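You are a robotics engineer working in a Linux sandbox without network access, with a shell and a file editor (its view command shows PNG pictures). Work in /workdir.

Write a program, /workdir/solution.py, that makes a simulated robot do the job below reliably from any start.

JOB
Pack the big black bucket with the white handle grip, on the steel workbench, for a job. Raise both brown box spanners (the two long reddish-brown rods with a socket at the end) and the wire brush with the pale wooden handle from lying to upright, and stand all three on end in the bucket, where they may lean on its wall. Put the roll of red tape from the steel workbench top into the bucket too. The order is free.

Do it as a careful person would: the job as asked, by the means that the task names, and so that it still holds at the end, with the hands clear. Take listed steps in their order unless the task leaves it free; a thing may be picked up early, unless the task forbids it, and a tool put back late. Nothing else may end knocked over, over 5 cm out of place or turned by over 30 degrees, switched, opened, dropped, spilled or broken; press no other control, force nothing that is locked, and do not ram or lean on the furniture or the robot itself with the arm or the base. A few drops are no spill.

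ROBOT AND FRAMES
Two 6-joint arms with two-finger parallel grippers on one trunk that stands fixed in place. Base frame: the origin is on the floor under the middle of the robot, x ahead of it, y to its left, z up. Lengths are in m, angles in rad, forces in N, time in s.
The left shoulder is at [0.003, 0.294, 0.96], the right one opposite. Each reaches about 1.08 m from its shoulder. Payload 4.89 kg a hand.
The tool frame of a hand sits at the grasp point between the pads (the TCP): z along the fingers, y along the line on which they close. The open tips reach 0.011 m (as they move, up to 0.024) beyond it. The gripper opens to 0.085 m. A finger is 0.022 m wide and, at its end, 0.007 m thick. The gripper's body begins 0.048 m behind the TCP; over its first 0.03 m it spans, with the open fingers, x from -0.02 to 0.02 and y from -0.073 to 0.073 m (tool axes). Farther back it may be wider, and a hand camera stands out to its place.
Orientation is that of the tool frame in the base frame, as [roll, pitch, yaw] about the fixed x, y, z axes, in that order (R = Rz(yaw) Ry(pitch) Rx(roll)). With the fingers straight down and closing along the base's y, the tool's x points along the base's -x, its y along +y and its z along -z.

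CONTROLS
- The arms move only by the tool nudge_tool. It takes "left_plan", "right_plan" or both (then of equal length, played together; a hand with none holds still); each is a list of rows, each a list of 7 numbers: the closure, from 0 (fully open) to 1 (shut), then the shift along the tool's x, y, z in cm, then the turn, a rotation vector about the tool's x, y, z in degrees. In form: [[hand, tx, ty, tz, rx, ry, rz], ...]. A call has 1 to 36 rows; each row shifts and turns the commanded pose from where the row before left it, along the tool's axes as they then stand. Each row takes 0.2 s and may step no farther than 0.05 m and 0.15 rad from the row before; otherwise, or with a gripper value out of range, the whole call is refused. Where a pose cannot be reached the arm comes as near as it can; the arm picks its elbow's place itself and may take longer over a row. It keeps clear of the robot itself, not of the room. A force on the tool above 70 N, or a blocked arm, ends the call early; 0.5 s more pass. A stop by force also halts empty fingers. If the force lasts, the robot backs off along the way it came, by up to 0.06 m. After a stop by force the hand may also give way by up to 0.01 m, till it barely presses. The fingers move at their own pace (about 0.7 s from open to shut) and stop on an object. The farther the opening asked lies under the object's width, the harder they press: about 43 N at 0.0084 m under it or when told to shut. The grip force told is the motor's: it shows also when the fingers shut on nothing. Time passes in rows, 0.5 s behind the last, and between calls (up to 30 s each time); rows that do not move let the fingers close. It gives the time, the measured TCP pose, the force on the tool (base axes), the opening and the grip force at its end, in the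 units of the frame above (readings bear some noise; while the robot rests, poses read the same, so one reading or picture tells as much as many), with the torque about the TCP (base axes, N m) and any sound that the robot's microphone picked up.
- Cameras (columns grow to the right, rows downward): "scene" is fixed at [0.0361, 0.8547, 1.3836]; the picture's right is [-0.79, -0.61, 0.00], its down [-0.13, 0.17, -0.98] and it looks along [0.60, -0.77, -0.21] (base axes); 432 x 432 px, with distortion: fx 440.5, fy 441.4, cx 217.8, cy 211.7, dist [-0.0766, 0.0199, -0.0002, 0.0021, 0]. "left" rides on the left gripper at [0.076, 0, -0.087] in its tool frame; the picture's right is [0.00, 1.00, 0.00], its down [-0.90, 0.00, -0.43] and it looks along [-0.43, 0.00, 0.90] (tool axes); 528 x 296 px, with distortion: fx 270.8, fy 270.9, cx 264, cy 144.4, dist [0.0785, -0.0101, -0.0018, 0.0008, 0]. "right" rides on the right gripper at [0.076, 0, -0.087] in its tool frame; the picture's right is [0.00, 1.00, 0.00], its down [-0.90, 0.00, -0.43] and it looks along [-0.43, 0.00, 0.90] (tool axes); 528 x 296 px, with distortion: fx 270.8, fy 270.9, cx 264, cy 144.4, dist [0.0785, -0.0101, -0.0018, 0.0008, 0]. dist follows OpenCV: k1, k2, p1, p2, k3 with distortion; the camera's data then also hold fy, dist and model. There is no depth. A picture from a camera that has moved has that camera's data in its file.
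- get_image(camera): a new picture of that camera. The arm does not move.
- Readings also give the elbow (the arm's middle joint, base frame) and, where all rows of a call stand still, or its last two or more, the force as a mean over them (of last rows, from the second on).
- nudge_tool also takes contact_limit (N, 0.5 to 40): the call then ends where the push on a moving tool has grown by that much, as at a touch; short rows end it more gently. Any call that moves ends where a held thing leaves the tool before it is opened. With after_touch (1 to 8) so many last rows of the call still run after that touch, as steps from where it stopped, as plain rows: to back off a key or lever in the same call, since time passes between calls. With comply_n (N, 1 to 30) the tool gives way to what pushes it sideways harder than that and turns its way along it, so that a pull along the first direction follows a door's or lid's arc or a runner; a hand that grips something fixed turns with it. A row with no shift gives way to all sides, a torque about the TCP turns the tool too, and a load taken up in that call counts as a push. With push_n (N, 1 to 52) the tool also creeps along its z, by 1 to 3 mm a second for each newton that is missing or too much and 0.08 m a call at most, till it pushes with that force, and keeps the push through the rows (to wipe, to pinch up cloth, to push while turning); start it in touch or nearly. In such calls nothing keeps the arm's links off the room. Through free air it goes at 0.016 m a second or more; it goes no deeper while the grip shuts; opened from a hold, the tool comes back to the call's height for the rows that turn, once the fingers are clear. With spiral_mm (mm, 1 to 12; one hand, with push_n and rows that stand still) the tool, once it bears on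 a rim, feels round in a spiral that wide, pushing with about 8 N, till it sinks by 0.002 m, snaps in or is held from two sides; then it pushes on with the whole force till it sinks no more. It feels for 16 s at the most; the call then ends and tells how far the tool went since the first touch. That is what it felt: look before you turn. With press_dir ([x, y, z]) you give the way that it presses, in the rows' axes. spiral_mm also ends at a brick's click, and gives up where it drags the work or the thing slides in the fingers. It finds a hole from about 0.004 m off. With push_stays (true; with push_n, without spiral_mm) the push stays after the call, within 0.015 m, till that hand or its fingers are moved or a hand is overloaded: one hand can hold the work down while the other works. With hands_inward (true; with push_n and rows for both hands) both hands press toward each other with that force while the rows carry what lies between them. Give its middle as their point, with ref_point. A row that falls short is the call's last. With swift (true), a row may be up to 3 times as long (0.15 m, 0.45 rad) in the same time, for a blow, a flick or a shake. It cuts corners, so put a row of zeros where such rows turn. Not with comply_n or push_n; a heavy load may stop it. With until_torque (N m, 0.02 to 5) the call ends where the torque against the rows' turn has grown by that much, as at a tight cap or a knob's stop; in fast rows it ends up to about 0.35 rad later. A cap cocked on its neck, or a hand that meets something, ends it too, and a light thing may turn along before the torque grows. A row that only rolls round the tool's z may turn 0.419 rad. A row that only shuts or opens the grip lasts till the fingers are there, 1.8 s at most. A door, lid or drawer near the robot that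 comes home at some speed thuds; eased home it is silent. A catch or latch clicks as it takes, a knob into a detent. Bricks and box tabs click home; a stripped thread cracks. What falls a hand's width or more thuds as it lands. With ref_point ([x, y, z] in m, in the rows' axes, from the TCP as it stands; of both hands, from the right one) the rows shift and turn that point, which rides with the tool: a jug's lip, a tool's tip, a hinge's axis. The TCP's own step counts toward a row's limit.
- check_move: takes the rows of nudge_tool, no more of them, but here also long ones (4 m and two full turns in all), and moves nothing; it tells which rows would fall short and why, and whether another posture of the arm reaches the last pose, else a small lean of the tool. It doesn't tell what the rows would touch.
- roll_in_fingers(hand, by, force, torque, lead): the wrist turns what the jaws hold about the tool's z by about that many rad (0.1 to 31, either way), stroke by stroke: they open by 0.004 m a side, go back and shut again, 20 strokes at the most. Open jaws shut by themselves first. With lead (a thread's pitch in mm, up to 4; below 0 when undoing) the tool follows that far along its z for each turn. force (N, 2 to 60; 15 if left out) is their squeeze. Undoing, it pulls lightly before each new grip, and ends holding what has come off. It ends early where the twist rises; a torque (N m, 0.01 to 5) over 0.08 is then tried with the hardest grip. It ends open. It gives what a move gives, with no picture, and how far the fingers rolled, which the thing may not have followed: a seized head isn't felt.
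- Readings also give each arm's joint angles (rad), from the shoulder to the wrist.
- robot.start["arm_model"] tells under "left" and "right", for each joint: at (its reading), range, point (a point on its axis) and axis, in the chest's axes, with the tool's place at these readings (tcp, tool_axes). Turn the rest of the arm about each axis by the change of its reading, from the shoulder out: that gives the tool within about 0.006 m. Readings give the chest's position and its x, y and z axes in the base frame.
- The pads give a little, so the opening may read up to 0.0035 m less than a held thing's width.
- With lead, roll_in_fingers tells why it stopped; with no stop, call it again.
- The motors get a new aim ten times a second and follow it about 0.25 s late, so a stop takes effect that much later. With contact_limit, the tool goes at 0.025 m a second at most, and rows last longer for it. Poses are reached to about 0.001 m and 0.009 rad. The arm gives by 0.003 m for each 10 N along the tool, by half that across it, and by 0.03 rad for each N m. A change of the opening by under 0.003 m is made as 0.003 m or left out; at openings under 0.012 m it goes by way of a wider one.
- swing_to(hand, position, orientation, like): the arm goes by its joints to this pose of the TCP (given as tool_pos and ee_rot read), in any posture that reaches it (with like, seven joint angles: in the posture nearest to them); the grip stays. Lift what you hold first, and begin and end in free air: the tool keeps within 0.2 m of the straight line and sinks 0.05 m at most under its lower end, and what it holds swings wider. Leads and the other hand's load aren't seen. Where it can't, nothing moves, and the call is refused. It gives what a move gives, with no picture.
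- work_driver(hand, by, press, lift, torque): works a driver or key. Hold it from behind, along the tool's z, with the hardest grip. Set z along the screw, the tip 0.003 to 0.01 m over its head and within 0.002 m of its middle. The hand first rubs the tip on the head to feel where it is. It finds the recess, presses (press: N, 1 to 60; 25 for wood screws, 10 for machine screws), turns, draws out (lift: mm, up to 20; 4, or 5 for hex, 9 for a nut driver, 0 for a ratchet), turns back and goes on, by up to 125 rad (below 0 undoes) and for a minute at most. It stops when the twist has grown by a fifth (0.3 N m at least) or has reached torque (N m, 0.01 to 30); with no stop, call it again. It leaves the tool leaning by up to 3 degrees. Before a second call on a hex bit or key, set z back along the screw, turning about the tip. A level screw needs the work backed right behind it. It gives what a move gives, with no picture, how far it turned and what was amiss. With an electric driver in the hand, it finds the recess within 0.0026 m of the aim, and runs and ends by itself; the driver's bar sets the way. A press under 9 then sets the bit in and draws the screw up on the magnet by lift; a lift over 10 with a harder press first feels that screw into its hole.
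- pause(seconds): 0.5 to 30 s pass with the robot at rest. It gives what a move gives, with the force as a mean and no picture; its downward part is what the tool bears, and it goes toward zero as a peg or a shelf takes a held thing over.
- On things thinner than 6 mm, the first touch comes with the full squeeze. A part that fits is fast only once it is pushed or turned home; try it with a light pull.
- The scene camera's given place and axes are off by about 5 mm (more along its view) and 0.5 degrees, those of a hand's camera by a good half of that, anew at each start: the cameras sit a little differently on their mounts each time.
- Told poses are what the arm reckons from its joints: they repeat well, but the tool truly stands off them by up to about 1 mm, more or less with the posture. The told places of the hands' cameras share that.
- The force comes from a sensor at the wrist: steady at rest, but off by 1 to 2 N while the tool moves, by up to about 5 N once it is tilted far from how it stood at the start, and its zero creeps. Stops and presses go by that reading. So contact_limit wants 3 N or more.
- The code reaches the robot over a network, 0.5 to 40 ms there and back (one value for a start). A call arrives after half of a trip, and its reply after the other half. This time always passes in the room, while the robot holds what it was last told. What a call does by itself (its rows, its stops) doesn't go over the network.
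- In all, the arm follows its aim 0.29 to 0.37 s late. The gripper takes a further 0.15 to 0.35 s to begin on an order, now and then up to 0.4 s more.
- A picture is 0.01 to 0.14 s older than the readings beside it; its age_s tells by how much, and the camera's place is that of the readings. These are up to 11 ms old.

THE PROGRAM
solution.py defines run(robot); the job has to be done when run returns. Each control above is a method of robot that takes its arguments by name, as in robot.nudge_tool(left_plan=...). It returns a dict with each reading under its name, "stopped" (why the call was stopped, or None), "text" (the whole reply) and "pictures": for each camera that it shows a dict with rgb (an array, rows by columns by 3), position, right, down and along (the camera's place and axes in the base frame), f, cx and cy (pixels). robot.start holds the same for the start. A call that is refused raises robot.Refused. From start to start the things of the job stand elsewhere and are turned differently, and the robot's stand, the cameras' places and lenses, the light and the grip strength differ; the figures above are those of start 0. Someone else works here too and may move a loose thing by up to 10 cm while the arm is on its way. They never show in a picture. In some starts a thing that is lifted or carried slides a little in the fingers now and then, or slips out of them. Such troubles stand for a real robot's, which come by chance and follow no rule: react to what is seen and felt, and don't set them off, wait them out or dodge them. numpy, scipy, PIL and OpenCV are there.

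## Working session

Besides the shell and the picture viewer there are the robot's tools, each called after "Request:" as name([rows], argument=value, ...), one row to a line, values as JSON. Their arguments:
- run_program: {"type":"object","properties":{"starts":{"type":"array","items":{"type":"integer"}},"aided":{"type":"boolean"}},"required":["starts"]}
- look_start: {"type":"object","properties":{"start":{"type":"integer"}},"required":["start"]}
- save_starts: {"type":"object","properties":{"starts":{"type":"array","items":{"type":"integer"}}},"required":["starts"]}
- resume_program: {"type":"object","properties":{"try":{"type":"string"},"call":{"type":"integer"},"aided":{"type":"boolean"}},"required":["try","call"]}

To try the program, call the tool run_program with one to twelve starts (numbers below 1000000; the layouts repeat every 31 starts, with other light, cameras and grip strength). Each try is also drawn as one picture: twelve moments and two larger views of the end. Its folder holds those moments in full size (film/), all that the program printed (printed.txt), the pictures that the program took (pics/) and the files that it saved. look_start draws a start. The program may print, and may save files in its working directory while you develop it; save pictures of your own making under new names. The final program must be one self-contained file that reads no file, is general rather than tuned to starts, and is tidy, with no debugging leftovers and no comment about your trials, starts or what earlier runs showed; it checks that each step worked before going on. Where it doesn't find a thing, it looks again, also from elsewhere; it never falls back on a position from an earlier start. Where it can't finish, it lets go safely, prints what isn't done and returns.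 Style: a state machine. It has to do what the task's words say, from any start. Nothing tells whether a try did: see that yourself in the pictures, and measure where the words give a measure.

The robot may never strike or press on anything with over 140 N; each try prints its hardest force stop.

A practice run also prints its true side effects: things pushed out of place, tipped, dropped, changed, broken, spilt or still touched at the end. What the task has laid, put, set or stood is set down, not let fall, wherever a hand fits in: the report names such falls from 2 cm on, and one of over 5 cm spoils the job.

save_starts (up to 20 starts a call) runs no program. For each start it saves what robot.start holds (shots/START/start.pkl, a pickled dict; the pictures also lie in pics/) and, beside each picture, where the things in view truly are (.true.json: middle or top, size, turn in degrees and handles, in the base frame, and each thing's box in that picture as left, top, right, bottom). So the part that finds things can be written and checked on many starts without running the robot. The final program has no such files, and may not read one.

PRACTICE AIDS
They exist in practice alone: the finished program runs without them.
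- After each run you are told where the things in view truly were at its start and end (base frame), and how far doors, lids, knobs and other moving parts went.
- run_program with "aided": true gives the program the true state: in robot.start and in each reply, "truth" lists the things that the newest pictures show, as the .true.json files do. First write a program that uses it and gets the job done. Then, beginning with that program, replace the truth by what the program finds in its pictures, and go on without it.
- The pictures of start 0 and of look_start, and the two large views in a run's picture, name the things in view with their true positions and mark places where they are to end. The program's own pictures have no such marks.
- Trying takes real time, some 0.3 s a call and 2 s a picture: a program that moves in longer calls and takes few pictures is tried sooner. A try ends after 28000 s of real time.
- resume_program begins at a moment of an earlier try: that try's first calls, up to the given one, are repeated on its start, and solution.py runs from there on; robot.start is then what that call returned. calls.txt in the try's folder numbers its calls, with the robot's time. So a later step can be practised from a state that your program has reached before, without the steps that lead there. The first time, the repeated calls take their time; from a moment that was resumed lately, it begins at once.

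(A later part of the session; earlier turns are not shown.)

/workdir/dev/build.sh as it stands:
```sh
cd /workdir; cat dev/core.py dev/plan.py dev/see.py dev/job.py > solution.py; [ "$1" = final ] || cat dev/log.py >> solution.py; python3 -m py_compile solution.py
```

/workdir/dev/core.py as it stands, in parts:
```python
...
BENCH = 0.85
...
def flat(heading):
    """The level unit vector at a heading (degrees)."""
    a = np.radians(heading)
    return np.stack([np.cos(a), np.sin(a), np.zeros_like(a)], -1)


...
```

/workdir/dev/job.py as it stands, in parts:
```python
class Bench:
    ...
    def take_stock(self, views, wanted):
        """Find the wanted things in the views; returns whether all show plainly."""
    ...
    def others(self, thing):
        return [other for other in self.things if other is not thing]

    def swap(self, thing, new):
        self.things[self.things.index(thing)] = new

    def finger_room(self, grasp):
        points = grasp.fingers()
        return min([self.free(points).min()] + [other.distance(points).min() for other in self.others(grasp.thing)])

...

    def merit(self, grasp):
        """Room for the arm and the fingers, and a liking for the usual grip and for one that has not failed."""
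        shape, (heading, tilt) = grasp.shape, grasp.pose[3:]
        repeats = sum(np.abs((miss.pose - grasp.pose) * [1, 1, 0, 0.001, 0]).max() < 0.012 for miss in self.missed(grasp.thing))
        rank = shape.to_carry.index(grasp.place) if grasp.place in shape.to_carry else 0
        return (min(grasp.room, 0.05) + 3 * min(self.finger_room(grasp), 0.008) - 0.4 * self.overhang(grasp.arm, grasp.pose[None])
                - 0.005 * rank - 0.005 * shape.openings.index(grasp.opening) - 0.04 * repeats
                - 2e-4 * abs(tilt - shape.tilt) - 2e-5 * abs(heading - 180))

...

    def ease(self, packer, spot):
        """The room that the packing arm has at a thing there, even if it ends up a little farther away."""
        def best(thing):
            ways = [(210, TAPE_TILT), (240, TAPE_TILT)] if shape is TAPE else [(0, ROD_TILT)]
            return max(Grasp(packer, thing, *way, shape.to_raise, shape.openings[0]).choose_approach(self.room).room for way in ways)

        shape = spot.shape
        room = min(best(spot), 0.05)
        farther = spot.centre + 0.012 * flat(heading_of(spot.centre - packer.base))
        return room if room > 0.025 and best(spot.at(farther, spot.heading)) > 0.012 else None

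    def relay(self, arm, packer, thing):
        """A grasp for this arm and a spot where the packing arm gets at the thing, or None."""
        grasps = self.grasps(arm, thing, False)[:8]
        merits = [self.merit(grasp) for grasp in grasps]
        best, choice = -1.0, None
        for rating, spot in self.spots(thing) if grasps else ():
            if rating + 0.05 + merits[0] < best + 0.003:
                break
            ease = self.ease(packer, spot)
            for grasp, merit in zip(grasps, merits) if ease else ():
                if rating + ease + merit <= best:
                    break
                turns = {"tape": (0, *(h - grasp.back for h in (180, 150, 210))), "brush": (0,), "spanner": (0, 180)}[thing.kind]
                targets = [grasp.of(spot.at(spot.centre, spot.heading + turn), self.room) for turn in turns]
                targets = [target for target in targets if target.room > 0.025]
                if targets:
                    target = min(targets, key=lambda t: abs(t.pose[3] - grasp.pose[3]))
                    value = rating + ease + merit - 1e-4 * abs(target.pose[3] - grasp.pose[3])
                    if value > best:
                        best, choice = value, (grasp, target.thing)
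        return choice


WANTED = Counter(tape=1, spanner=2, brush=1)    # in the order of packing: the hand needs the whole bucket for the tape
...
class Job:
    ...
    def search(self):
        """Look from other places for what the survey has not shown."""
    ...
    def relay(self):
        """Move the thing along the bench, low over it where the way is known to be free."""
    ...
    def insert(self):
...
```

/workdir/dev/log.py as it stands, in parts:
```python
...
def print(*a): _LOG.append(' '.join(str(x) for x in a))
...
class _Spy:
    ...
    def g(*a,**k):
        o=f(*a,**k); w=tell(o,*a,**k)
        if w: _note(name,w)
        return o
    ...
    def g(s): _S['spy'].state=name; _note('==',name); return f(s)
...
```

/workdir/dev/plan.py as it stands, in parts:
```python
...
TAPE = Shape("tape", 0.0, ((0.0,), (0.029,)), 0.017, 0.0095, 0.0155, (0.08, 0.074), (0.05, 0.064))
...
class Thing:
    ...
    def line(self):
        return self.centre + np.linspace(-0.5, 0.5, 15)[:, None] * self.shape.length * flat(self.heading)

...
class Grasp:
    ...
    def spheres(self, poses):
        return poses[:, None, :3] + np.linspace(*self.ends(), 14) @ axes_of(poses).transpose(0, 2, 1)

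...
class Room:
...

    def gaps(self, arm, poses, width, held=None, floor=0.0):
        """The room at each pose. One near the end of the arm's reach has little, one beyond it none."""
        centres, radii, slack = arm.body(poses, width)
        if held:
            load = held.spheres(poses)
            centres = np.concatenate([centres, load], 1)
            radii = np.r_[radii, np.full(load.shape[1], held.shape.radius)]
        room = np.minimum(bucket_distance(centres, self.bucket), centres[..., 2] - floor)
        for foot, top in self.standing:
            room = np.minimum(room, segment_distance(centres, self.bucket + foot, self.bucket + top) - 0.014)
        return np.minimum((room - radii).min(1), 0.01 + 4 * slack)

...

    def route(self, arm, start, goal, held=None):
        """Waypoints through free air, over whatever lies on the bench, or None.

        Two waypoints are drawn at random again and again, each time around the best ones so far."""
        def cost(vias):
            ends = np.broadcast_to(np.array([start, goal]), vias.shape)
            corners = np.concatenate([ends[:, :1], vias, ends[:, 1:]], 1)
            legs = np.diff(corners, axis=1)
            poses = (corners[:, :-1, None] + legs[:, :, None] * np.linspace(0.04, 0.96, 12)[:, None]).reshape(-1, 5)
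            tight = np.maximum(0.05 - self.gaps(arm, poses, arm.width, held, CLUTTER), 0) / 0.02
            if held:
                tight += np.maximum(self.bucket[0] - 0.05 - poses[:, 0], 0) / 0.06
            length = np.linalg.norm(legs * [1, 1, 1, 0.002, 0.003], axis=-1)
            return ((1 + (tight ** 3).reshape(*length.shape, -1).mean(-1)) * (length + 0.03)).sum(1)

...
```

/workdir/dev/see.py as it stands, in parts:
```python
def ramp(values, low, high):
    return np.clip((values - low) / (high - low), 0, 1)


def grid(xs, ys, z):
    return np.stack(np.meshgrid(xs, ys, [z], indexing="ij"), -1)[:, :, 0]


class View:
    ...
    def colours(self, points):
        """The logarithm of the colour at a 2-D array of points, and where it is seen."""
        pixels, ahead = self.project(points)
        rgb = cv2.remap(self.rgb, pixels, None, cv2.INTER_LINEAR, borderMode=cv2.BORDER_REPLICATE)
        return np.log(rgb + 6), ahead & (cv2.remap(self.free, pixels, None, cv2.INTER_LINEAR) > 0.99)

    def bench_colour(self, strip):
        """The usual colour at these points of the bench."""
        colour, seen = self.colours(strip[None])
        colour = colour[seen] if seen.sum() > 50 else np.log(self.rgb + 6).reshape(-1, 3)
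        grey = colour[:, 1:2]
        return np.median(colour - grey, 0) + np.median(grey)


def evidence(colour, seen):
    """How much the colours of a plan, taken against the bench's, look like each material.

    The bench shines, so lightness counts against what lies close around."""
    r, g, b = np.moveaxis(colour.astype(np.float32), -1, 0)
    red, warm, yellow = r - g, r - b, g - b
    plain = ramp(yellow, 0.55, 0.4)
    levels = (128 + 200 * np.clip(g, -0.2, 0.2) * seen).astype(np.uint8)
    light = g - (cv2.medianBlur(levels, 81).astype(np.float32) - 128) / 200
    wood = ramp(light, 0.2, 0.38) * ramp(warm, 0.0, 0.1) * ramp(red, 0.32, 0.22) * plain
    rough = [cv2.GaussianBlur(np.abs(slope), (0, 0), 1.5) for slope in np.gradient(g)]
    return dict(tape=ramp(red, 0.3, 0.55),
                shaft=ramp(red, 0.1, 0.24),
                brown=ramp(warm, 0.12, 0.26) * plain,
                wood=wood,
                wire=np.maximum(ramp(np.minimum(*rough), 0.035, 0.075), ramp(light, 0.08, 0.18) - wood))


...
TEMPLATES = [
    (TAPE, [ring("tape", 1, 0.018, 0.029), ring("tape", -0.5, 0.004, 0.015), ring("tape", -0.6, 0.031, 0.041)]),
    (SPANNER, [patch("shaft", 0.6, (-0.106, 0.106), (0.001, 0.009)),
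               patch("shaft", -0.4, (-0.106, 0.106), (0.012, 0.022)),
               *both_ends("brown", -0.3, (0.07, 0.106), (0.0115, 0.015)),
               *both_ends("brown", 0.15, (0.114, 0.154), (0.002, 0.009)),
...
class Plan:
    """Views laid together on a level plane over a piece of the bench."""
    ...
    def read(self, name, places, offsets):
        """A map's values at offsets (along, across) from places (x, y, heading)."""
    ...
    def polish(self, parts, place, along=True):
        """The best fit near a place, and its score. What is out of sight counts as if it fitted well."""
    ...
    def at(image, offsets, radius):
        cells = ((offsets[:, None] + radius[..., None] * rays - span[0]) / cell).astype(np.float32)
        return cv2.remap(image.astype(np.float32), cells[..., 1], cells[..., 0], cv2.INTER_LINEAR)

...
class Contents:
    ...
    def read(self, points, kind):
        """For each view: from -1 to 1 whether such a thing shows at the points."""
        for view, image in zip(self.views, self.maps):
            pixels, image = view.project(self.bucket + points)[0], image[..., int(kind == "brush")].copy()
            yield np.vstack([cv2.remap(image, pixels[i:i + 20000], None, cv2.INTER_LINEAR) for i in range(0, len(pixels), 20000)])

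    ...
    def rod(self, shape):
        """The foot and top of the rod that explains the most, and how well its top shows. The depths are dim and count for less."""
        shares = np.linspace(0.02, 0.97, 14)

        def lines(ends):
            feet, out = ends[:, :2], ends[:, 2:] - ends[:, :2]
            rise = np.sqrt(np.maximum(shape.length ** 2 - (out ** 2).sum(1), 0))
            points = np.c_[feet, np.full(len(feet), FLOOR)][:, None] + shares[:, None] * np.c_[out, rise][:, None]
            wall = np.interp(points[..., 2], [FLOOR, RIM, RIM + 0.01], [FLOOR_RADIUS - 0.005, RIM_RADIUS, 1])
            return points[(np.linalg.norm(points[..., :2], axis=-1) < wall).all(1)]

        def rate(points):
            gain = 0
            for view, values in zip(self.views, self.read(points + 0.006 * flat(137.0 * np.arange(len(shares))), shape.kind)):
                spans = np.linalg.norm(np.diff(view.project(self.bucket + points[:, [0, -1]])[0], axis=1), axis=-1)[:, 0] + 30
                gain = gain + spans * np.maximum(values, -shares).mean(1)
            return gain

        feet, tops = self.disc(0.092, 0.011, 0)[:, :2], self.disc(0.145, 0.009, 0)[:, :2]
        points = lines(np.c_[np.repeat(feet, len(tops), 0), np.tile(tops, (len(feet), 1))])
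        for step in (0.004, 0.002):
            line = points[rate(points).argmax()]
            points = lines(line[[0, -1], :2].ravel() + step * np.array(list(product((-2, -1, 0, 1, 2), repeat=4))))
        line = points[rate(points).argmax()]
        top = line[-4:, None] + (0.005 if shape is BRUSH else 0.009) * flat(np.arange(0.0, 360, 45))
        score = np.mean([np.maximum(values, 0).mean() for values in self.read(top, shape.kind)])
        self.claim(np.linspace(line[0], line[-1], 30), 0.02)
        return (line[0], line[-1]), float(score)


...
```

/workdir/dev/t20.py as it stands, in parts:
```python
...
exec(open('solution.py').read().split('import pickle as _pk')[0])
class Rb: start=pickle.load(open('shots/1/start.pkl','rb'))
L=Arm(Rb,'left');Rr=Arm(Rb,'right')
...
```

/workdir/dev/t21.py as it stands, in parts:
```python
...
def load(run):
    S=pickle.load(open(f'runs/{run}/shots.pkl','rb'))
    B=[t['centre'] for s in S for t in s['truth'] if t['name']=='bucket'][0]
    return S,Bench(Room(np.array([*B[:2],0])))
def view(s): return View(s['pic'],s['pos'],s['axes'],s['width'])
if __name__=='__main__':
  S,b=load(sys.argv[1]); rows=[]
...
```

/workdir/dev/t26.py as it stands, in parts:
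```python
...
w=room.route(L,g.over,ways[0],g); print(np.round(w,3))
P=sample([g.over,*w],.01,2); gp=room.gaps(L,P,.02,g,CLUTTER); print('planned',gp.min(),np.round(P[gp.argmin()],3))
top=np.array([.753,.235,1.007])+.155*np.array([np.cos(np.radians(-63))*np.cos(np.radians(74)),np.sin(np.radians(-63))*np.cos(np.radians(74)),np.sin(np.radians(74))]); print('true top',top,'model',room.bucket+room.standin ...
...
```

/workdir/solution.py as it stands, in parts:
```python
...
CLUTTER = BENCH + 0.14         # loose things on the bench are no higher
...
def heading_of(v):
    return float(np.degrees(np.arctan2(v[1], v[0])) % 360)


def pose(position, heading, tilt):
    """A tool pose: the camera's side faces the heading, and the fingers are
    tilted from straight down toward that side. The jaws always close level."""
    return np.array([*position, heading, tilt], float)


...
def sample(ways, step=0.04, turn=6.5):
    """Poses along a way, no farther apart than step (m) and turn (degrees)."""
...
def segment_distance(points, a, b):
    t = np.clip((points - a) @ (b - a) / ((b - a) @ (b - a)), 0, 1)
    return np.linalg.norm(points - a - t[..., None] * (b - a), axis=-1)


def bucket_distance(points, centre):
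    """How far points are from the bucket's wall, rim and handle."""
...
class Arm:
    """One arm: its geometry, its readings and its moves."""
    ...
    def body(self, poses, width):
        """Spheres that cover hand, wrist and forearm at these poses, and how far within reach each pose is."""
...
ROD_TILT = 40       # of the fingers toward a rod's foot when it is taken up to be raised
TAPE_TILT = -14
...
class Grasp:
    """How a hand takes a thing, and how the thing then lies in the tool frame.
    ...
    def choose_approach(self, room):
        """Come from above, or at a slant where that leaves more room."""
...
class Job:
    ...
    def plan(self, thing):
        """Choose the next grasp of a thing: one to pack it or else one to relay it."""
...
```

```bash
cd /workdir; cat > dev/t27.py <<'E'
# movements of the bucket and of things already standing in it; setbacks
import pickle,numpy as np,glob,sys,re
for f in sorted(glob.glob('runs/%s*/shots.pkl'%sys.argv[1])):
    S=pickle.load(open(f,'rb')); out=[]; known=[]; prev=None
    for s in S:
        B=[t for t in s['truth'] if t['name']=='bucket']
        if not B: continue
        b=np.array(B[0]['centre'])
        if prev is not None and np.abs(b-prev).max()>.0015: out.append('B%d:%s:%.0f'%(s['n'],s['state'],1000*np.linalg.norm(b-prev)))
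        prev=b
        for t in s['truth']:
            c=np.array(t['centre'])
            if t['name'] in('box spanner','wire brush') and np.linalg.norm((c-b)[:2])<.12 and c[2]<1.02:
                k=[x for x in known if x[0]==t['name'] and np.linalg.norm(x[1]-c)<.04]
                if k and np.linalg.norm(k[0][1]-c)>.003: out.append('%s%d:%s:%.0f'%(t['name'][-6:],s['n'],s['state'],1000*np.linalg.norm(k[0][1]-c))); k[0][1]=c
                if not k: known.append([t['name'],c]); out.append('(%s t%d)'%(t['name'][-5:-4],t['tilt']))
    L=open(f.replace('shots.pkl','log.txt')).read().split('\n'); st=''; sb=[]
    for l in L:
        m=re.search(r'\] (== )?(\w+)$',l)
        if m: st=m.group(2)
        if l.startswith('Setback'): sb.append(st+':'+('slip' if 'left the tool' in l else l[9:50]))
    print(f[9:-10],' '.join(out),'|',sb,[l for l in L if l.startswith('Not done')])
E
python3 dev/t27.py 016
```

```text
start0 (a t73) (a t74) (b t103) | ['relay:slip'] []
start16 (a t75) (a t74) (b t87) | ['grip:the tape at (0.69, 0.11) is no longer the', 'carry:slip'] []
start18 (a t74) (a t73) (b t68) | ['grip:the tape is not in the fingers'] []
start19 (a t73) (a t73) (b t68) | [] []
start20 (a t74) (a t73) B187:insert:2 (a t132) (b t66) | ['carry:slip'] ['Not done: 1 of the tools in the bucket lean too far.']
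start21 (a t73) (a t77) (b t68) | ['grip:the tape at (0.76, 0.14) is no longer the'] []
start22 (a t74) (b t87) (a t104) | ['relay:slip', 'carry:slip', 'grip:the fingers met something at the spanner '] []
start24 (a t75) (a t74) (b t69) | [] []
start25 (a t74) (a t74) (b t69) | [] []
start26 (a t77) (a t73) (b t69) | [] []
start28 (a t75) (a t97) (b t87) | ['carry:slip', 'carry:slip', 'relay:slip'] []
start30 (a t75) (a t73) (b t92) | ['grip:the tape at (0.75, 0.11) is no longer the', 'relay:slip', 'relay:slip', 'carry:slip', 'relay:slip'] []
```

```bash
cd /workdir; for s in 16 18 21 30; do echo "--- $s"; grep -m1 -B5 -A7 "^Setback: the tape" runs/016_start$s/log.txt | grep -v "==" | cut -c1-170; done; echo --- 22; grep -B22 -A14 "fingers met" runs/016_start22/log.txt | grep -v "==" | cut -c1-190
```

```text
--- 16
[19 43s] find_again over tape (0.692 0.107) 0 s0.77 [-1. -1.]
[19 43s] find ['tape (0.692 0.107) 0 s0.77']
      T 21 tape [0.695, 0.167, 0.859] yaw 2.0 tilt 0 [0.85, 0.869]
[21 50s] find_again close None None
Setback: the tape at (0.69, 0.11) is no longer there
[29 62s] find ['tape (0.696 0.173) 0 s0.67']
[29 62s] find ['spanner (0.754 -0.397) 90 s0.78', 'spanner (0.763 -0.025) 96 s0.68']
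[29 62s] find ['brush (0.681 -0.083) 99 s0.87']
[29 62s] plan right tape (0.696 0.173) 0 s0.67 [  0.696   0.173   0.875 270.    -28.   ] place 0.0 open 0.08 room 0.041 fingers 0.031 -> tape (0.648 -0.221) 0 s0.67
--- 18
[20 47s] find ['tape (0.782 0.019) 0 s0.80']
      T 22 tape [0.787, 0.039, 0.859] yaw -95.0 tilt 0 [0.85, 0.869]
[22 54s] find_again close tape (0.782 0.021) 0 s0.70 [0. 2.]
[24 59s] open_to width 0.0000 at [  0.782   0.021   0.875 254.844 -13.694]
Setback: the tape is not in the fingers
      T 30 tape [0.795, 0.066, 0.859] yaw -93.0 tilt 0 [0.85, 0.869]
[34 74s] find ['tape (0.796 0.068) 0 s0.66']
[34 74s] find ['spanner (0.720 -0.454) 67 s0.83', 'spanner (0.702 -0.118) 91 s0.76']
[34 74s] find ['brush (0.637 -0.103) 90 s0.89']
--- 21
[19 43s] find_again over tape (0.755 0.137) 0 s0.73 [3. 2.]
[19 43s] find ['tape (0.755 0.135) 0 s0.73']
      T 21 tape [0.817, 0.148, 0.86] yaw 129.0 tilt 0 [0.85, 0.869]
[21 50s] find_again close None None
Setback: the tape at (0.76, 0.14) is no longer there
      T 25 tape [0.828, 0.15, 0.859] yaw 130.0 tilt 0 [0.85, 0.869]
[29 61s] find ['tape (0.830 0.152) 0 s0.61']
[29 61s] find ['spanner (0.794 -0.408) 78 s0.85', 'spanner (0.826 -0.062) 91 s0.67']
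[29 61s] find ['brush (0.695 -0.081) 254 s0.88']
--- 30
[19 44s] find_again over tape (0.752 0.111) 0 s0.68 [ 3. -4.]
[19 44s] find ['tape (0.752 0.111) 0 s0.68']
      T 21 tape [0.835, 0.058, 0.859] yaw 11.0 tilt 0 [0.85, 0.869]
[21 51s] find_again close None None
Setback: the tape at (0.75, 0.11) is no longer there
[29 61s] find ['tape (0.834 0.063) 0 s0.65']
[29 61s] find ['spanner (0.839 -0.460) 98 s0.73', 'spanner (0.855 -0.137) 90 s0.63']
[29 61s] find ['brush (0.765 -0.115) 110 s0.84']
[29 61s] plan right tape (0.834 0.063) 0 s0.65 [  0.834   0.063   0.875 255.    -15.   ] place 0.0 open 0.074 room 0.065 fingers 0.004 -> tape (0.727 -0.181) 0 s0.65
--- 22
   ~~ call 143 ['heard: thud']
Setback: stopped in row 9 (left hand): the held thing left the tool; the commanded pose is now the measured one
      T 150 spanner [0.739, -0.233, 0.865] yaw -91.0 tilt 180 [0.849, 0.881]
      T 150 brush [0.711, -0.147, 0.87] yaw 91.0 tilt 0 [0.85, 0.89]
[150 360s] find_bucket [0.7599 0.362 ] 0.66
[153 370s] find_bucket [0.7625 0.3601] 0.61
[153 370s] tape [-0.03, -0.012, 0.871] 0.91
[153 370s] rod spanner [[0.011, -0.027, 0.86], [0.067, -0.107, 1.138]] 0.90
[153 370s] rod spanner [[-0.066, 0.008, 0.859], [0.058, -0.07, 1.115]] 0.00
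[160 385s] find ['spanner (0.738 -0.232) 88 s0.71']
[160 385s] find ['brush (0.707 -0.148) 91 s0.85']
[160 385s] plan right spanner (0.738 -0.232) 88 s0.71 [  0.738  -0.232   0.879 268.2    20.   ] place 0.0 open 0.032 room 0.267 fingers -0.009 -> spanner (0.803 -0.249) 90 s0.71
[163 392s] find_again over spanner (0.739 -0.231) 88 s0.73 [2. 1.]
[163 392s] find ['spanner (0.739 -0.230) 88 s0.71']
[165 399s] find_again close spanner (0.739 -0.231) 88 s0.89 [0. 0.]
   .. touch 166 stopped in row 6 (right hand): the force on the tool changed [0.7392, -0.2301, 0.8973] [0.9, 0.4, 0.8]
Setback: the fingers met something at the spanner at (0.74, -0.23)
[174 411s] find ['spanner (0.737 -0.232) 88 s0.70']
[174 411s] find ['brush (0.707 -0.147) 91 s0.86']
[174 411s] plan right brush (0.707 -0.147) 91 s0.86 [ 0.708 -0.175  0.891 91.    35.   ] place -0.028 open 0.034 room 0.211 fingers -0.005 -> brush (0.803 0.111) 55 s0.86
[177 419s] find_again over brush (0.710 -0.148) 91 s0.88 [ 3. -1.]
[177 419s] find ['brush (0.710 -0.147) 91 s0.89']
[179 425s] find_again close brush (0.710 -0.148) 91 s0.83 [0. 0.]
   .. touch 180 stopped in row 7 (right hand): the force on the tool changed [0.7112, -0.1754, 0.8966] [-1.5, -0.4, 1.2]
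[181 429s] open_to width 0.0218 at [ 0.711 -0.175  0.897 91.038 35.008]
```

```bash
cd /workdir; python3 - <<'E'
s=open('dev/plan.py').read()
old=s[s.index('    def gaps(self'):s.index('    def route(')]
s=s.replace(old,'''    def gaps(self, arm, poses, width, held=None, aloft=False):
        """The room at each pose. One near the end of the arm's reach has little, one beyond it none.

        aloft: on a quick way, which stays over the clutter and gives the load and the standing rods a wide berth."""
        centres, radii, slack = arm.body(poses, width)
        berth = 0.035 if aloft else 0.0
        room = bucket_distance(centres, self.bucket)
        if held:
            load = held.spheres(poses)
            centres = np.concatenate([centres, load], 1)
            radii = np.r_[radii, np.full(load.shape[1], held.shape.radius)]
            room = np.concatenate([room, bucket_distance(load, self.bucket) - berth], 1)
        for foot, top in self.standing:
            room = np.minimum(room, segment_distance(centres, self.bucket + foot, self.bucket + top) - 0.014 - berth)
        if aloft:
            room = np.minimum(room, centres[..., 2] - CLUTTER)
        return np.minimum((room - radii).min(1), 0.01 + 4 * slack)

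    def clearance(self, arm, ways, width, held=None, aloft=False):
        """The least room along a way."""
        return float(self.gaps(arm, sample(ways, 0.02, 4), width, held, aloft).min())

''')
s=s.replace("held, CLUTTER)","held, aloft=True)")
open('dev/plan.py','w').write(s)
s=open('dev/see.py').read()
s=s.replace("        return (line[0], line[-1]), float(score)","        return (line[0], line[0] + (line[-1] - line[0]) / shares[-1]), float(score)")
open('dev/see.py','w').write(s)
t=open('dev/t26.py').read().replace("g,CLUTTER)","g,True)"); open('dev/t26.py','w').write(t)
E
sh dev/build.sh; grep -n "aloft" solution.py; python3 dev/t26.py
for w in over close; do grep -h "find_again $w" runs/016*/log.txt | grep -o "$w [a-z]* .*s0\.[0-9]*" | awk '{print $2,$NF}' | sort | awk -v w=$w '{a[$1]=a[$1]" "$2} END{for(k in a) print w,k, substr(a[k],1,60)}'; done; grep -h "\] \(tape\|rod\) " runs/016*/log.txt | awk '{print $3,($3=="rod"?$4:""),$NF}' | sort | uniq -c | awk '{k=$2$3; if($2=="tape")k="tape"; a[k]=a[k]" "$NF} END{for(k in a) print k, substr(a[k],1,100)}'; grep -h "find_bucket" runs/016*/log.txt | awk '{print $NF}' | sort | head -3
```

```text
317:    def gaps(self, arm, poses, width, held=None, aloft=False):
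320:        aloft: on a quick way, which stays over the clutter and gives the load and the standing rods a wide berth."""
322:        berth = 0.035 if aloft else 0.0
331:        if aloft:
335:    def clearance(self, arm, ways, width, held=None, aloft=False):
337:        return float(self.gaps(arm, sample(ways, 0.02, 4), width, held, aloft).min())
348:            tight = np.maximum(0.05 - self.gaps(arm, poses, arm.width, held, aloft=True), 0) / 0.02
354:        if self.clearance(arm, [start, goal], arm.width, held, aloft=True) > 0.04:
356:        needed = min(self.gaps(arm, np.array([start, goal]), arm.width, held, aloft=True).min() - 0.005, 0.015)
366:            if self.clearance(arm, [start, *best, goal], arm.width, held, aloft=True) > needed:
[ 7.150e-01 -3.600e-02  1.081e+00  5.530e+01  4.000e+01] [  0.686   0.312   1.368 195.    -46.   ]
[[ 6.69000e-01  5.00000e-03  1.21800e+00  3.24300e+00  5.38270e+01]
 [ 6.29000e-01  3.36000e-01  1.38300e+00  1.38751e+02 -1.54910e+01]
 [ 6.86000e-01  3.12000e-01  1.36800e+00  1.95000e+02 -4.60000e+01]]
planned 0.018387807948153354 [ 7.150e-01 -3.600e-02  1.081e+00  5.530e+01  4.000e+01]
true top [0.77239619 0.19693282 1.15599556] model [0.7792 0.1924 1.136 ]
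axis to axis 0.08478315367738597 (np.int64(49), np.int64(1)) 137
bristle tips to axis 0.05251518785847355
arm 0.15468118530623484
over tape  s0.52 s0.53 s0.62 s0.66 s0.68 s0.69 s0.71 s0.72 s0.72 s0.73
over spanner  s0.53 s0.68 s0.71 s0.71 s0.72 s0.72 s0.72 s0.72 s0.73 s0.73
over brush  s0.69 s0.71 s0.76 s0.78 s0.80 s0.84 s0.84 s0.87 s0.88 s0.88
close tape  s0.45 s0.49 s0.60 s0.63 s0.65 s0.66 s0.66 s0.66 s0.66 s0.66
close spanner  s0.74 s0.75 s0.77 s0.80 s0.81 s0.82 s0.82 s0.82 s0.82 s0.83
close brush  s0.71 s0.72 s0.73 s0.74 s0.76 s0.76 s0.76 s0.81 s0.83 s0.84
tape  0.00 0.02 0.43 0.78 0.79 0.80 0.81 0.82 0.83 0.85 0.87 0.88 0.90 0.91 0.93 0.94 0.95 0.96 0.97 0.98
rodspanner  0.00 0.62 0.72 0.75 0.76 0.77 0.78 0.79 0.80 0.81 0.82 0.83 0.84 0.85 0.86 0.87 0.88 0.89 0.90 0.91
rodbrush  0.49 0.54 0.82 0.94 0.97 0.98 0.99 1.00
0.48
0.49
0.54
```

```bash
cd /workdir; grep -E "find_again (over|close) (tape|spanner).*s0\.[45]|\] tape .* 0\.[3-7][0-9]$|rod brush.* 0\.[3-7][0-9]$" runs/016*/log.txt | cut -c6-150; cat > dev/multi.py <<'E'
import sys,pickle,numpy as np,cv2
from PIL import Image
ims=[]; g=[float(a[2:]) for a in sys.argv if a.startswith('g=')]; g=g[0] if g else 1
for a in sys.argv[1:]:
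    if ':' not in a: continue
    run,n=a.split(':'); S=pickle.load(open(f'runs/{run}/shots.pkl','rb')); s=min(S,key=lambda s:abs(s['n']-int(n)))
    im=(255*(np.array(s['pic']['rgb'])/255.)**(1/g)).astype(np.uint8).copy(); cv2.putText(im,'%s %d %s'%(run,s['n'],s['state']),(3,14),0,0.45,(0,255,0)); ims.append(im)
w=2 if len(ims)<=4 else 3
while len(ims)%w: ims.append(ims[0]*0)
Image.fromarray(np.vstack([np.hstack(ims[i:i+w]) for i in range(0,len(ims),w)])).save('v/a.png')
E
```

```text
016_start16/log.txt:[43 97s] find_again over tape (0.644 -0.222) 0 s0.52 [-4. -1.]
016_start16/log.txt:[49 113s] find_again close tape (0.652 -0.217) 0 s0.45 [4. 4.]
016_start16/log.txt:[74 170s] find_again close tape (0.629 -0.200) 0 s0.49 [3. 3.]
016_start16/log.txt:[224 560s] rod brush [[0.048, 0.019, 0.859], [0.075, 0.009, 1.11]] 0.49
016_start20/log.txt:[198 509s] tape [-0.033, -0.009, 0.871] 0.43
016_start21/log.txt:[43 93s] find_again over tape (0.787 -0.073) 0 s0.53 [ 4. -5.]
016_start26/log.txt:[117 289s] find_again over spanner (0.730 0.033) 84 s0.53 [ 0. -6.]
016_start28/log.txt:[266 666s] rod brush [[0.052, 0.011, 0.859], [0.073, 0.013, 1.111]] 0.54
016_start30/log.txt:[63 155s] tape [-0.033, -0.015, 0.871] 0.78
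016_start30/log.txt:[125 293s] tape [-0.033, -0.012, 0.871] 0.79
```

```bash
cd /workdir; python3 dev/multi.py 016_start16:43 016_start16:49 016_start16:74 016_start21:43 016_start26:117 015_start13:21 016_start16:221 016_start16:224 016_start28:266; grep -E "T [0-9]+ tape" runs/016_start16/log.txt | head -12
```

```text
      T 2 tape [0.692, 0.104, 0.859] yaw 0.0 tilt 0 [0.85, 0.869]
      T 21 tape [0.695, 0.167, 0.859] yaw 2.0 tilt 0 [0.85, 0.869]
      T 43 tape [0.648, -0.223, 0.859] yaw 0.0 tilt 0 [0.85, 0.869]
      T 58 tape [0.625, -0.205, 0.859] yaw 15.0 tilt 0 [0.85, 0.869]
      T 85 tape [0.69, 0.339, 0.863] yaw 108.0 tilt 0 [0.854, 0.873]
```

View /workdir/v/a.png

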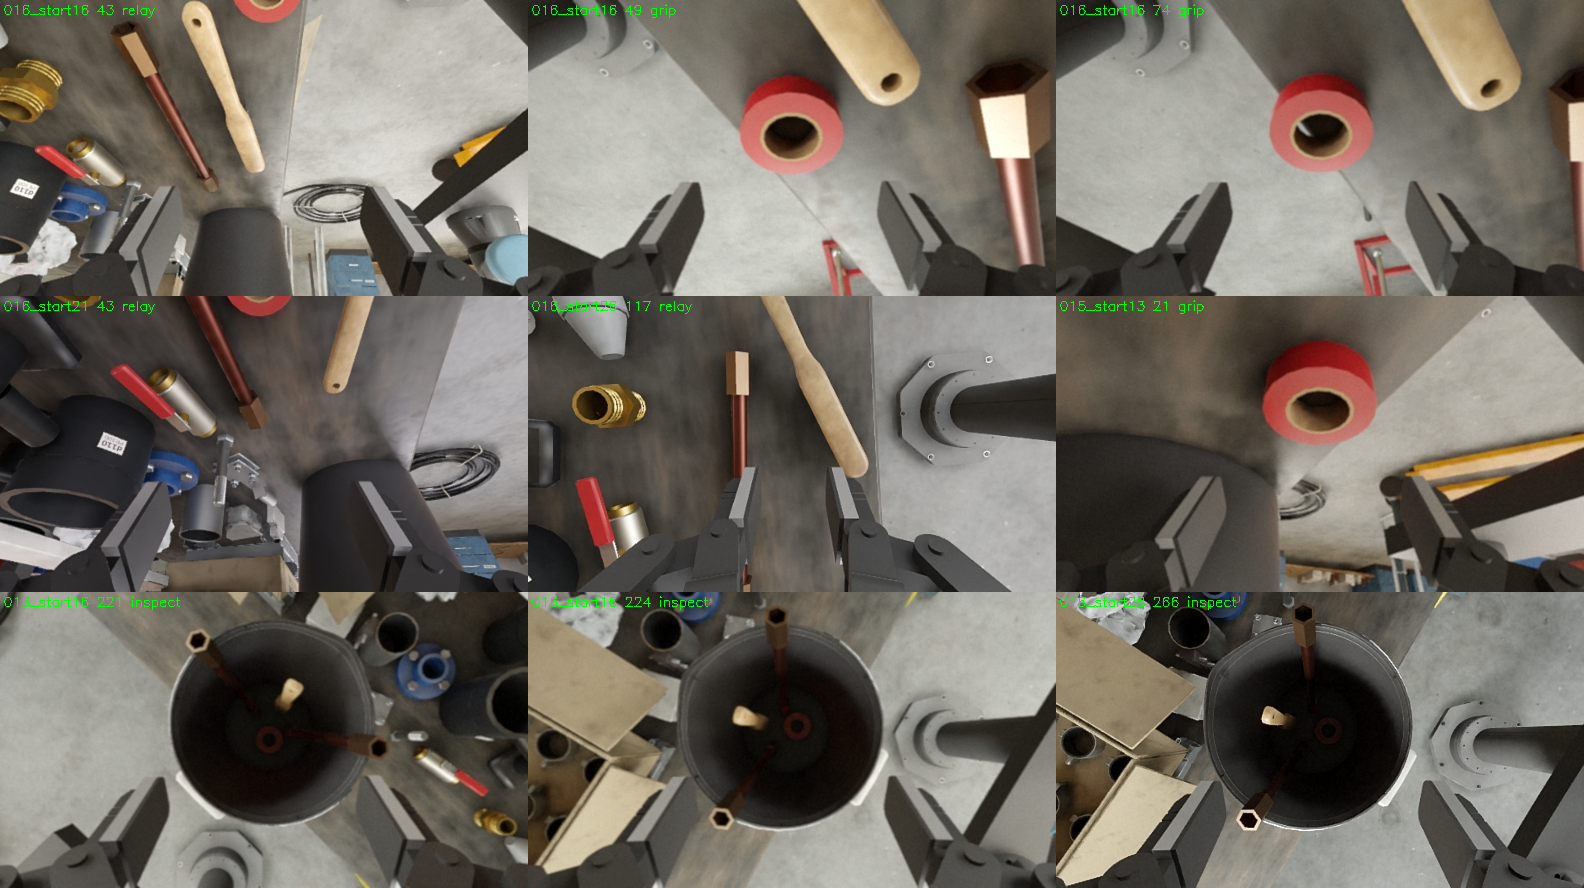

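```bash
cd /workdir
python3 - <<'E'
import pickle,numpy as np,glob,re
for f in sorted(glob.glob('runs/01[56]*/log.txt')):
    L=open(f).read(); B=float(re.search(r'bucket \[([\d.]+), ',L).group(1)); edge=B-.105
    sp=[(m[0][0],round(1000*(float(m[1])-edge))) for m in re.findall(r'-> (\w+)(?: BACK)? (?:at )?\(([\d.]+)',L)]
    on=sorted((round(1000*(float(m[1])-edge)),m[0][0]) for m in re.findall(r'T \d+ (tape|spanner|brush) \[([\d.]+), [-\d.]+, 0\.8[567]\d*\]',L))
    print(f[5:-8],'spots',' '.join('%s%d'%x for x in sp),'| nearest',on[:2])
E
cat > dev/t28.py <<'E'
# tape fit in close/over views against truth
import sys,glob;sys.path.insert(0,'dev')
from t21 import *
R=[]
for run in [p.split('/')[1] for p in sorted(glob.glob('runs/01[2-9]*/shots.pkl'))]:
    try: S,b=load(run)
    except Exception: continue
    for s in S:
        T=[t for t in s['truth'] if t['name']=='insulating tape' and t['centre'][2]<.861]
        if not T or s['state'] not in('approach','grip','relay') or s['width']<.07: continue
        c=np.array(T[0]['centre'])
        if np.linalg.norm((s['pos']-c)[:2])>(.09 if s['pos'][2]>1 else .015): continue
        v=view(s); plan=Plan([v],c-.22,c+.22,TAPE.face,b.strip); p,sc=plan.polish(TEMPLATES[0][1],np.array([c[0]+.003,c[1]-.002,0]))
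        tilt=np.degrees(np.arctan2(s['axes'][2,0],np.hypot(*s['axes'][:2,0]))); x=s['axes'][:,0]*[1,1,0]; x/=np.linalg.norm(x); d=np.r_[p[:2]-c[:2],0]
        pts=np.array([c[0],c[1],BENCH+.019])+.023*flat(np.arange(0.,360,10)); col,seen=v.colours(pts[None]); col=(col-v.bench_colour(b.strip))[seen]
        R.append((run,s['n'],'close' if s['pos'][2]<1 else 'over',round(tilt),round(sc,2),round(1000*d@x,1),round(1000*d@s['axes'][:,1],1),round(float(np.median(col[:,0]-col[:,1])),2) if len(col) else 0))
for w in('over','close'):
    r=[x for x in R if x[2]==w]; a=np.array([x[4:] for x in r]); print(w,len(r),'score,ex,ey,red pct 0/10/50/90/100'); print(np.percentile(a,[0,10,50,90,100],axis=0).T.round(2))
    print(sorted(r,key=lambda x:x[4])[:6])
E
python3 dev/t28.py
```

```text
015_start11 spots b115 s105 s105 | nearest [(30, 't'), (60, 'b')]
015_start13 spots t105 b105 s125 b125 s105 b135 b125 s105 b125 b125 | nearest [(43, 'b'), (49, 't')]
015_start15 spots t155 b105 s125 s105 s125 | nearest [(72, 't'), (74, 't')]
015_start3 spots t75 s105 b115 s135 | nearest [(20, 'b'), (27, 'b')]
015_start7 spots t135 s135 b105 s105 | nearest [(54, 't'), (60, 'b')]
015_start8 spots t105 b105 s105 s105 s105 | nearest [(55, 'b'), (63, 't')]
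016_start0 spots t107 s152 s137 b107 b107 | nearest [(63, 'b'), (71, 't')]
016_start16 spots t43 t43 s88 s163 b178 | nearest [(20, 't'), (43, 't')]
016_start18 spots t43 s58 s133 b103 | nearest [(41, 't'), (59, 's')]
016_start19 spots t147 s147 s177 b102 | nearest [(32, 't'), (69, 't')]
016_start20 spots s75 s150 b135 | nearest [(68, 'b'), (73, 't')]
016_start21 spots t179 t179 s149 s149 b104 | nearest [(73, 't'), (92, 'b')]
016_start22 spots t148 s163 s148 s148 s148 b148 | nearest [(56, 'b'), (73, 't')]
016_start24 spots t148 s163 s163 b148 | nearest [(54, 't'), (74, 'b')]
016_start25 spots t85 s100 s175 b100 | nearest [(37, 't'), (73, 't')]
016_start26 spots t145 s100 s175 b145 | nearest [(66, 't'), (87, 'b')]
016_start28 spots t57 s102 s102 s102 b102 | nearest [(45, 't'), (56, 't')]
016_start30 spots t72 t72 s102 s102 s102 s102 b102 | nearest [(72, 't'), (73, 't')]
over 67 score,ex,ey,red pct 0/10/50/90/100
[[ 0.51  0.68  0.75  0.8   0.84]
 [-6.5  -2.34  0.5   3.2   4.  ]
 [-6.2  -3.24 -0.4   2.12  4.2 ]
 [ 0.71  0.78  0.9   0.97  1.03]]
[('016_start16', 43, 'over', -28, 0.51, np.float64(-0.5), np.float64(3.5), 0.71), ('016_start21', 43, 'over', -28, 0.52, np.float64(-1.0), np.float64(-3.9), 0.97), ('015_start13', 31, 'over', -28, 0.58, np.float64(0.8), np.float64(-5.3), 0.72), ('016_start26', 30, 'over', -28, 0.6, np.float64(-0.1), np.float64(0.4), 0.87), ('012_start1', 19, 'over', -28, 0.67, np.float64(-4.6), np.float64(2.3), 0.97), ('012_start3', 19, 'over', -28, 0.67, np.float64(0.0), np.float64(-0.7), 0.97)]
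close 49 score,ex,ey,red pct 0/10/50/90/100
[[ 0.45  0.62  0.7   0.78  0.86]
 [-6.4  -4.48 -0.5   2.86  6.  ]
 [-6.3  -2.98  0.    2.4   3.9 ]
 [ 0.44  0.76  0.88  0.95  0.99]]
[('016_start16', 49, 'close', -14, 0.45, np.float64(5.3), np.float64(0.2), 0.5), ('015_start13', 21, 'close', -28, 0.46, np.float64(6.0), np.float64(-6.3), 0.44), ('016_start16', 74, 'close', -14, 0.48, np.float64(5.6), np.float64(-0.3), 0.49), ('016_start26', 36, 'close', -14, 0.59, np.float64(2.8), np.float64(-0.7), 0.77), ('015_start13', 37, 'close', -14, 0.6, np.float64(-6.4), np.float64(0.3), 0.84), ('016_start25', 36, 'close', -14, 0.62, np.float64(-2.4), np.float64(-2.7), 0.89)]
```

```bash
cd /workdir; cp solution.py /tmp/before.py; python3 - <<'E'
s=open('dev/see.py').read()
s=s.replace("tape=ramp(red, 0.3, 0.55)","tape=ramp(red, 0.24, 0.44)")
open('dev/see.py','w').write(s)
s=open('dev/job.py').read()
s=s.replace('''    def merit(self, grasp):
''','''    def brink(self, grasp):
        """By how much a thing is nearer to the bench's edge than is safe, lying or lifted."""
        return max(self.front + 0.07 - grasp.thing.centre[0] - min(grasp.over[0] - grasp.pose[0], 0), 0)

    def merit(self, grasp):
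''')
s=s.replace("- 0.005 * rank - 0.005 * shape.openings.index(grasp.opening) - 0.04 * repeats","- 0.3 * self.brink(grasp) - 0.005 * rank - 0.005 * shape.openings.index(grasp.opening) - 0.04 * repeats")
old=s[s.index('    def ease(self'):s.index('    def relay(self, arm, packer')]
s=s.replace(old,'''    def ease(self, packer, spot):
        """How well the packing arm gets at a thing there. None unless it does so even a little farther away."""
        def best(thing):
            ways = [(210, TAPE_TILT), (240, TAPE_TILT)] if shape is TAPE else [(0, ROD_TILT)]
            grasps = [Grasp(packer, thing, *way, shape.to_raise, shape.openings[0]).choose_approach(self.room) for way in ways]
            return max(grasps, key=lambda grasp: grasp.room)

        shape = spot.shape
        grasp, farther = best(spot), spot.centre + 0.012 * flat(heading_of(spot.centre - packer.base))
        if grasp.room > 0.025 and best(spot.at(farther, spot.heading)).room > 0.012:
            return min(grasp.room, 0.05) - self.brink(grasp)
        return None

''')
s=s.replace("zip(grasps, merits) if ease else ()","zip(grasps, merits) if ease is not None else ()")
open('dev/job.py','w').write(s)
E
sh dev/build.sh; python3 dev/t28.py | grep -v "^\[('"
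cat > dev/t29.py <<'E'
# relay planning on the first saved survey of each run, all things in order
import sys,glob,time;sys.path.insert(0,'dev')
from t21 import *
from multiprocessing import Pool
class Rb: start=pickle.load(open('shots/1/start.pkl','rb'))
L=Arm(Rb,'left');Rr=Arm(Rb,'right')
def job(run):
    S,b=load(run); V=[view(s) for s in S if s['state']=='survey'][:3]; b.take_stock(V,WANTED); o=run[4:]; t0=time.time()
    for t in sorted(b.things,key=lambda t:('tsb'.index(t.kind[0]),t.centre[0])):
        r=b.relay(Rr,L,t)
        if r:
            b.swap(t,r[1]); g=b.grasps(L,r[1],True)[0]
            o+=' |%s e%.0f/%.0f dy%.2f h%.0f gap%.0f f%.0f r%.0f'%(t.kind[0],1000*(r[1].centre[0]-b.front+.005),1000*(r[1].centre[0]+g.over[0]-g.pose[0]-b.front+.005),r[1].centre[1]-b.room.bucket[1],r[1].heading,1000*(b.free(r[1].line()).min()-t.shape.radius),1000*b.finger_room(g),1000*g.room); t=r[1]
        else: o+=' |NONE'
        b.things=b.others(t)
    return o+' %.0fs'%(time.time()-t0)
if __name__=='__main__':
  for o in Pool(2).map(job,[p.split('/')[1] for p in sorted(glob.glob('runs/%s*/shots.pkl'%sys.argv[1]))]): print(o)
E
python3 dev/t29.py 01[56]
```

```text
over 67 score,ex,ey,red pct 0/10/50/90/100
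[[ 0.53  0.65  0.74  0.79  0.86]
 [-7.3  -3.    0.    2.2   3.6 ]
 [-6.3  -3.34 -0.1   2.62  4.6 ]
 [ 0.71  0.78  0.9   0.97  1.03]]
close 49 score,ex,ey,red pct 0/10/50/90/100
[[ 0.47  0.61  0.69  0.79  0.86]
 [-9.   -5.68 -1.5   2.52  3.7 ]
 [-5.6  -2.74 -0.4   2.06  5.2 ]
 [ 0.44  0.76  0.88  0.95  0.99]]
start11 |t e120/120 dy-0.37 h0 gap31 f13 r56 |s e165/137 dy-0.73 h105 gap19 f21 r108 |s e165/137 dy-0.73 h105 gap19 f21 r108 |b e105/105 dy-0.31 h55 gap30 f41 r50 1s
start13 |t e105/105 dy-0.40 h0 gap31 f13 r45 |s e135/109 dy-0.67 h90 gap27 f21 r58 |s e120/95 dy-0.70 h90 gap31 f83 r80 |b e120/120 dy-0.67 h270 gap25 f90 r50 1s
start15 |t e150/150 dy-0.40 h0 gap46 f13 r42 |s e150/122 dy-0.67 h90 gap16 f36 r70 |s e165/136 dy-0.64 h90 gap23 f56 r53 |b e165/136 dy-0.67 h270 gap30 f57 r57 1s
start3 |t e75/75 dy-0.40 h0 gap36 f16 r54 |s e105/79 dy-0.67 h90 gap-4 f44 r72 |s e165/137 dy-0.64 h105 gap14 f30 r59 |b e165/137 dy-0.67 h285 gap33 f34 r66 2s
start7 |t e135/135 dy-0.37 h0 gap35 f7 r51 |s e135/135 dy-0.70 h90 gap33 f25 r55 |s e135/110 dy-0.73 h90 gap60 f65 r102 |b e105/105 dy-0.34 h70 gap28 f27 r55 1s
start8 |t e120/87 dy-0.40 h0 gap49 f32 r57 |s e135/135 dy-0.58 h105 gap-4 f24 r36 |s e180/150 dy-0.58 h120 gap-4 f35 r48 |b e120/87 dy-0.34 h55 gap34 f66 r51 4s
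start0 |t e105/105 dy-0.37 h0 gap105 f21 r51 |s e150/150 dy-0.61 h105 gap32 f12 r50 |s e150/150 dy-0.61 h105 gap32 f12 r50 |b e105/105 dy-0.61 h285 gap76 f100 r49 2s
start16 |t e120/120 dy-0.46 h0 gap7 f0 r102 |s e90/90 dy-0.73 h105 gap70 f95 r61 |s e180/180 dy-0.61 h105 gap29 f33 r49 |b e105/105 dy-0.58 h300 gap68 f86 r55 4s
start18 |t e45/45 dy-0.64 h0 gap60 f10 r100 |s e180/189 dy-0.28 h70 gap14 f40 r61 |s e135/135 dy-0.70 h90 gap28 f69 r55 |b e105/76 dy-0.43 h70 gap34 f53 r60 2s
start19 |t e150/150 dy-0.40 h0 gap46 f5 r40 |s e150/150 dy-0.67 h90 gap33 f38 r68 |s e180/152 dy-0.67 h90 gap37 f69 r58 |b e105/105 dy-0.64 h270 gap32 f105 r51 1s
start20 |t e120/120 dy-0.40 h0 gap64 f44 r55 |s e150/150 dy-0.28 h55 gap22 f25 r48 |s e150/150 dy-0.31 h55 gap30 f103 r68 |b e120/120 dy-0.34 h55 gap25 f40 r82 2s
start21 |t e180/180 dy-0.43 h0 gap26 f16 r51 |s e150/122 dy-0.67 h90 gap34 f63 r70 |s e150/122 dy-0.67 h90 gap34 f79 r70 |b e105/105 dy-0.64 h270 gap28 f104 r57 2s
start22 |t e150/150 dy-0.37 h0 gap29 f9 r27 |s e135/105 dy-0.61 h90 gap-6 f14 r49 |s e135/105 dy-0.61 h90 gap-6 f14 r49 |b e105/105 dy-0.34 h55 gap13 f3 r77 3s
start24 |t e150/150 dy-0.40 h0 gap5 f15 r40 |s e165/137 dy-0.64 h105 gap-1 f9 r59 |s e165/137 dy-0.64 h105 gap-1 f42 r59 |b e105/105 dy-0.34 h55 gap6 f6 r77 2s
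start25 |t e90/90 dy-0.37 h0 gap103 f6 r32 |s e105/105 dy-0.79 h105 gap28 f88 r95 |s e105/105 dy-0.79 h105 gap28 f88 r95 |b e120/88 dy-0.40 h85 gap95 f77 r60 1s
start26 |t e150/150 dy-0.37 h0 gap37 f4 r47 |s e105/105 dy-0.76 h105 gap44 f81 r105 |s e180/146 dy-0.37 h85 gap25 f31 r47 |b e105/105 dy-0.31 h55 gap35 f32 r50 2s
start28 |t e60/60 dy-0.43 h0 gap51 f9 r91 |s e75/75 dy-0.70 h105 gap55 f62 r48 |s e75/75 dy-0.70 h105 gap55 f62 r48 |b e135/135 dy-0.25 h55 gap2 f0 r46 3s
start30 |t e75/45 dy-0.46 h0 gap59 f11 r103 |s e105/77 dy-0.64 h105 gap58 f46 r90 |s e105/77 dy-0.64 h105 gap58 f46 r90 |b e105/77 dy-0.64 h270 gap54 f69 r52 3s
```

```bash
cd /workdir; sed -i 's/tape=ramp(red, 0.24, 0.44)/tape=ramp(red, 0.27, 0.48)/' dev/see.py; sh dev/build.sh; python3 dev/t28.py | grep -v "^\[('"
cat > dev/t30.py <<'E'
# false accepts of find_again when the thing is not where expected
import sys,glob;sys.path.insert(0,'dev')
from t21 import *
KN={'box spanner':1,'insulating tape':0,'wire brush':2}; rg=np.random.default_rng(0); out={0:[],1:[],2:[]}
for run in [p.split('/')[1] for p in sorted(glob.glob('runs/016*/shots.pkl'))]:
    S,b=load(run)
    for s in S:
        T=[t for t in s['truth'] if t['name'] in KN and t['centre'][2]<.875 and np.linalg.norm((s['pos']-t['centre'])[:2])<.06]
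        if not T or s['state']!='grip': continue
        t=T[0]; k=KN[t['name']]; sh,parts=TEMPLATES[k]; c=np.array(t['centre']); plan=Plan([view(s)],c-.22,c+.22,sh.face,b.strip)
        for i in range(8):
            d=rg.uniform(.02,.06)*flat(rg.uniform(0,360) if k==0 else t['yaw']+rg.choice([90.,-90.])); st=np.array([*(c+d)[:2],t['yaw']*(k>0)])
            p,sc=plan.polish(parts,st,along=k==0)
            if np.linalg.norm(p[:2]-st[:2])<.012: out[k].append(sc)
for k in out: print(k,len(out[k]),np.round(np.sort(out[k])[-6:],2))
E
python3 dev/t30.py
python3 - <<'E'
import sys;sys.path.insert(0,'/workdir/dev')
from t21 import *
rows=[]
for run in('015_start3','015_start8','016_start22','016_start24'):
    S,b=load(run); V=[view(s) for s in S if s['state']=='survey'][:3]; b.take_stock(V,WANTED)
    P=grid(b.front+np.arange(-.02,.27,.002),b.room.bucket[1]+np.arange(-1.05,-.1,.002),BENCH); im=np.zeros(P.shape); st=np.zeros(P.shape[:2])
    for v in V:
        c,seen=v.colours(P); r=v.picture['position']-P; w=seen*r[...,2]/np.linalg.norm(r,axis=-1); im[w>st]=(np.exp(c)-6)[w>st]; st=np.maximum(w,st)
    m=im.copy(); m[b.free(P)<.001]=(255,0,255); rows.append(np.hstack([im,m]))
Image.fromarray(cv2.resize(np.vstack(rows).clip(0,255).astype(np.uint8),None,fx=1.5,fy=1.5)).save('v/a.png')
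E
```

```text
over 67 score,ex,ey,red pct 0/10/50/90/100
[[ 0.53  0.67  0.76  0.8   0.86]
 [-7.3  -3.    0.    2.5   4.  ]
 [-6.   -3.54 -0.2   2.62  4.6 ]
 [ 0.71  0.78  0.9   0.97  1.03]]
close 49 score,ex,ey,red pct 0/10/50/90/100
[[ 0.47  0.62  0.69  0.79  0.86]
 [-9.   -5.36 -1.5   3.1   4.9 ]
 [-5.6  -2.66 -0.3   2.34  5.2 ]
 [ 0.44  0.76  0.88  0.95  0.99]]
0 80 [0.14 0.15 0.15 0.15 0.16 0.27]
1 335 [0.17 0.17 0.18 0.19 0.19 0.19]
2 139 [0.   0.   0.01 0.02 0.02 0.23]
```

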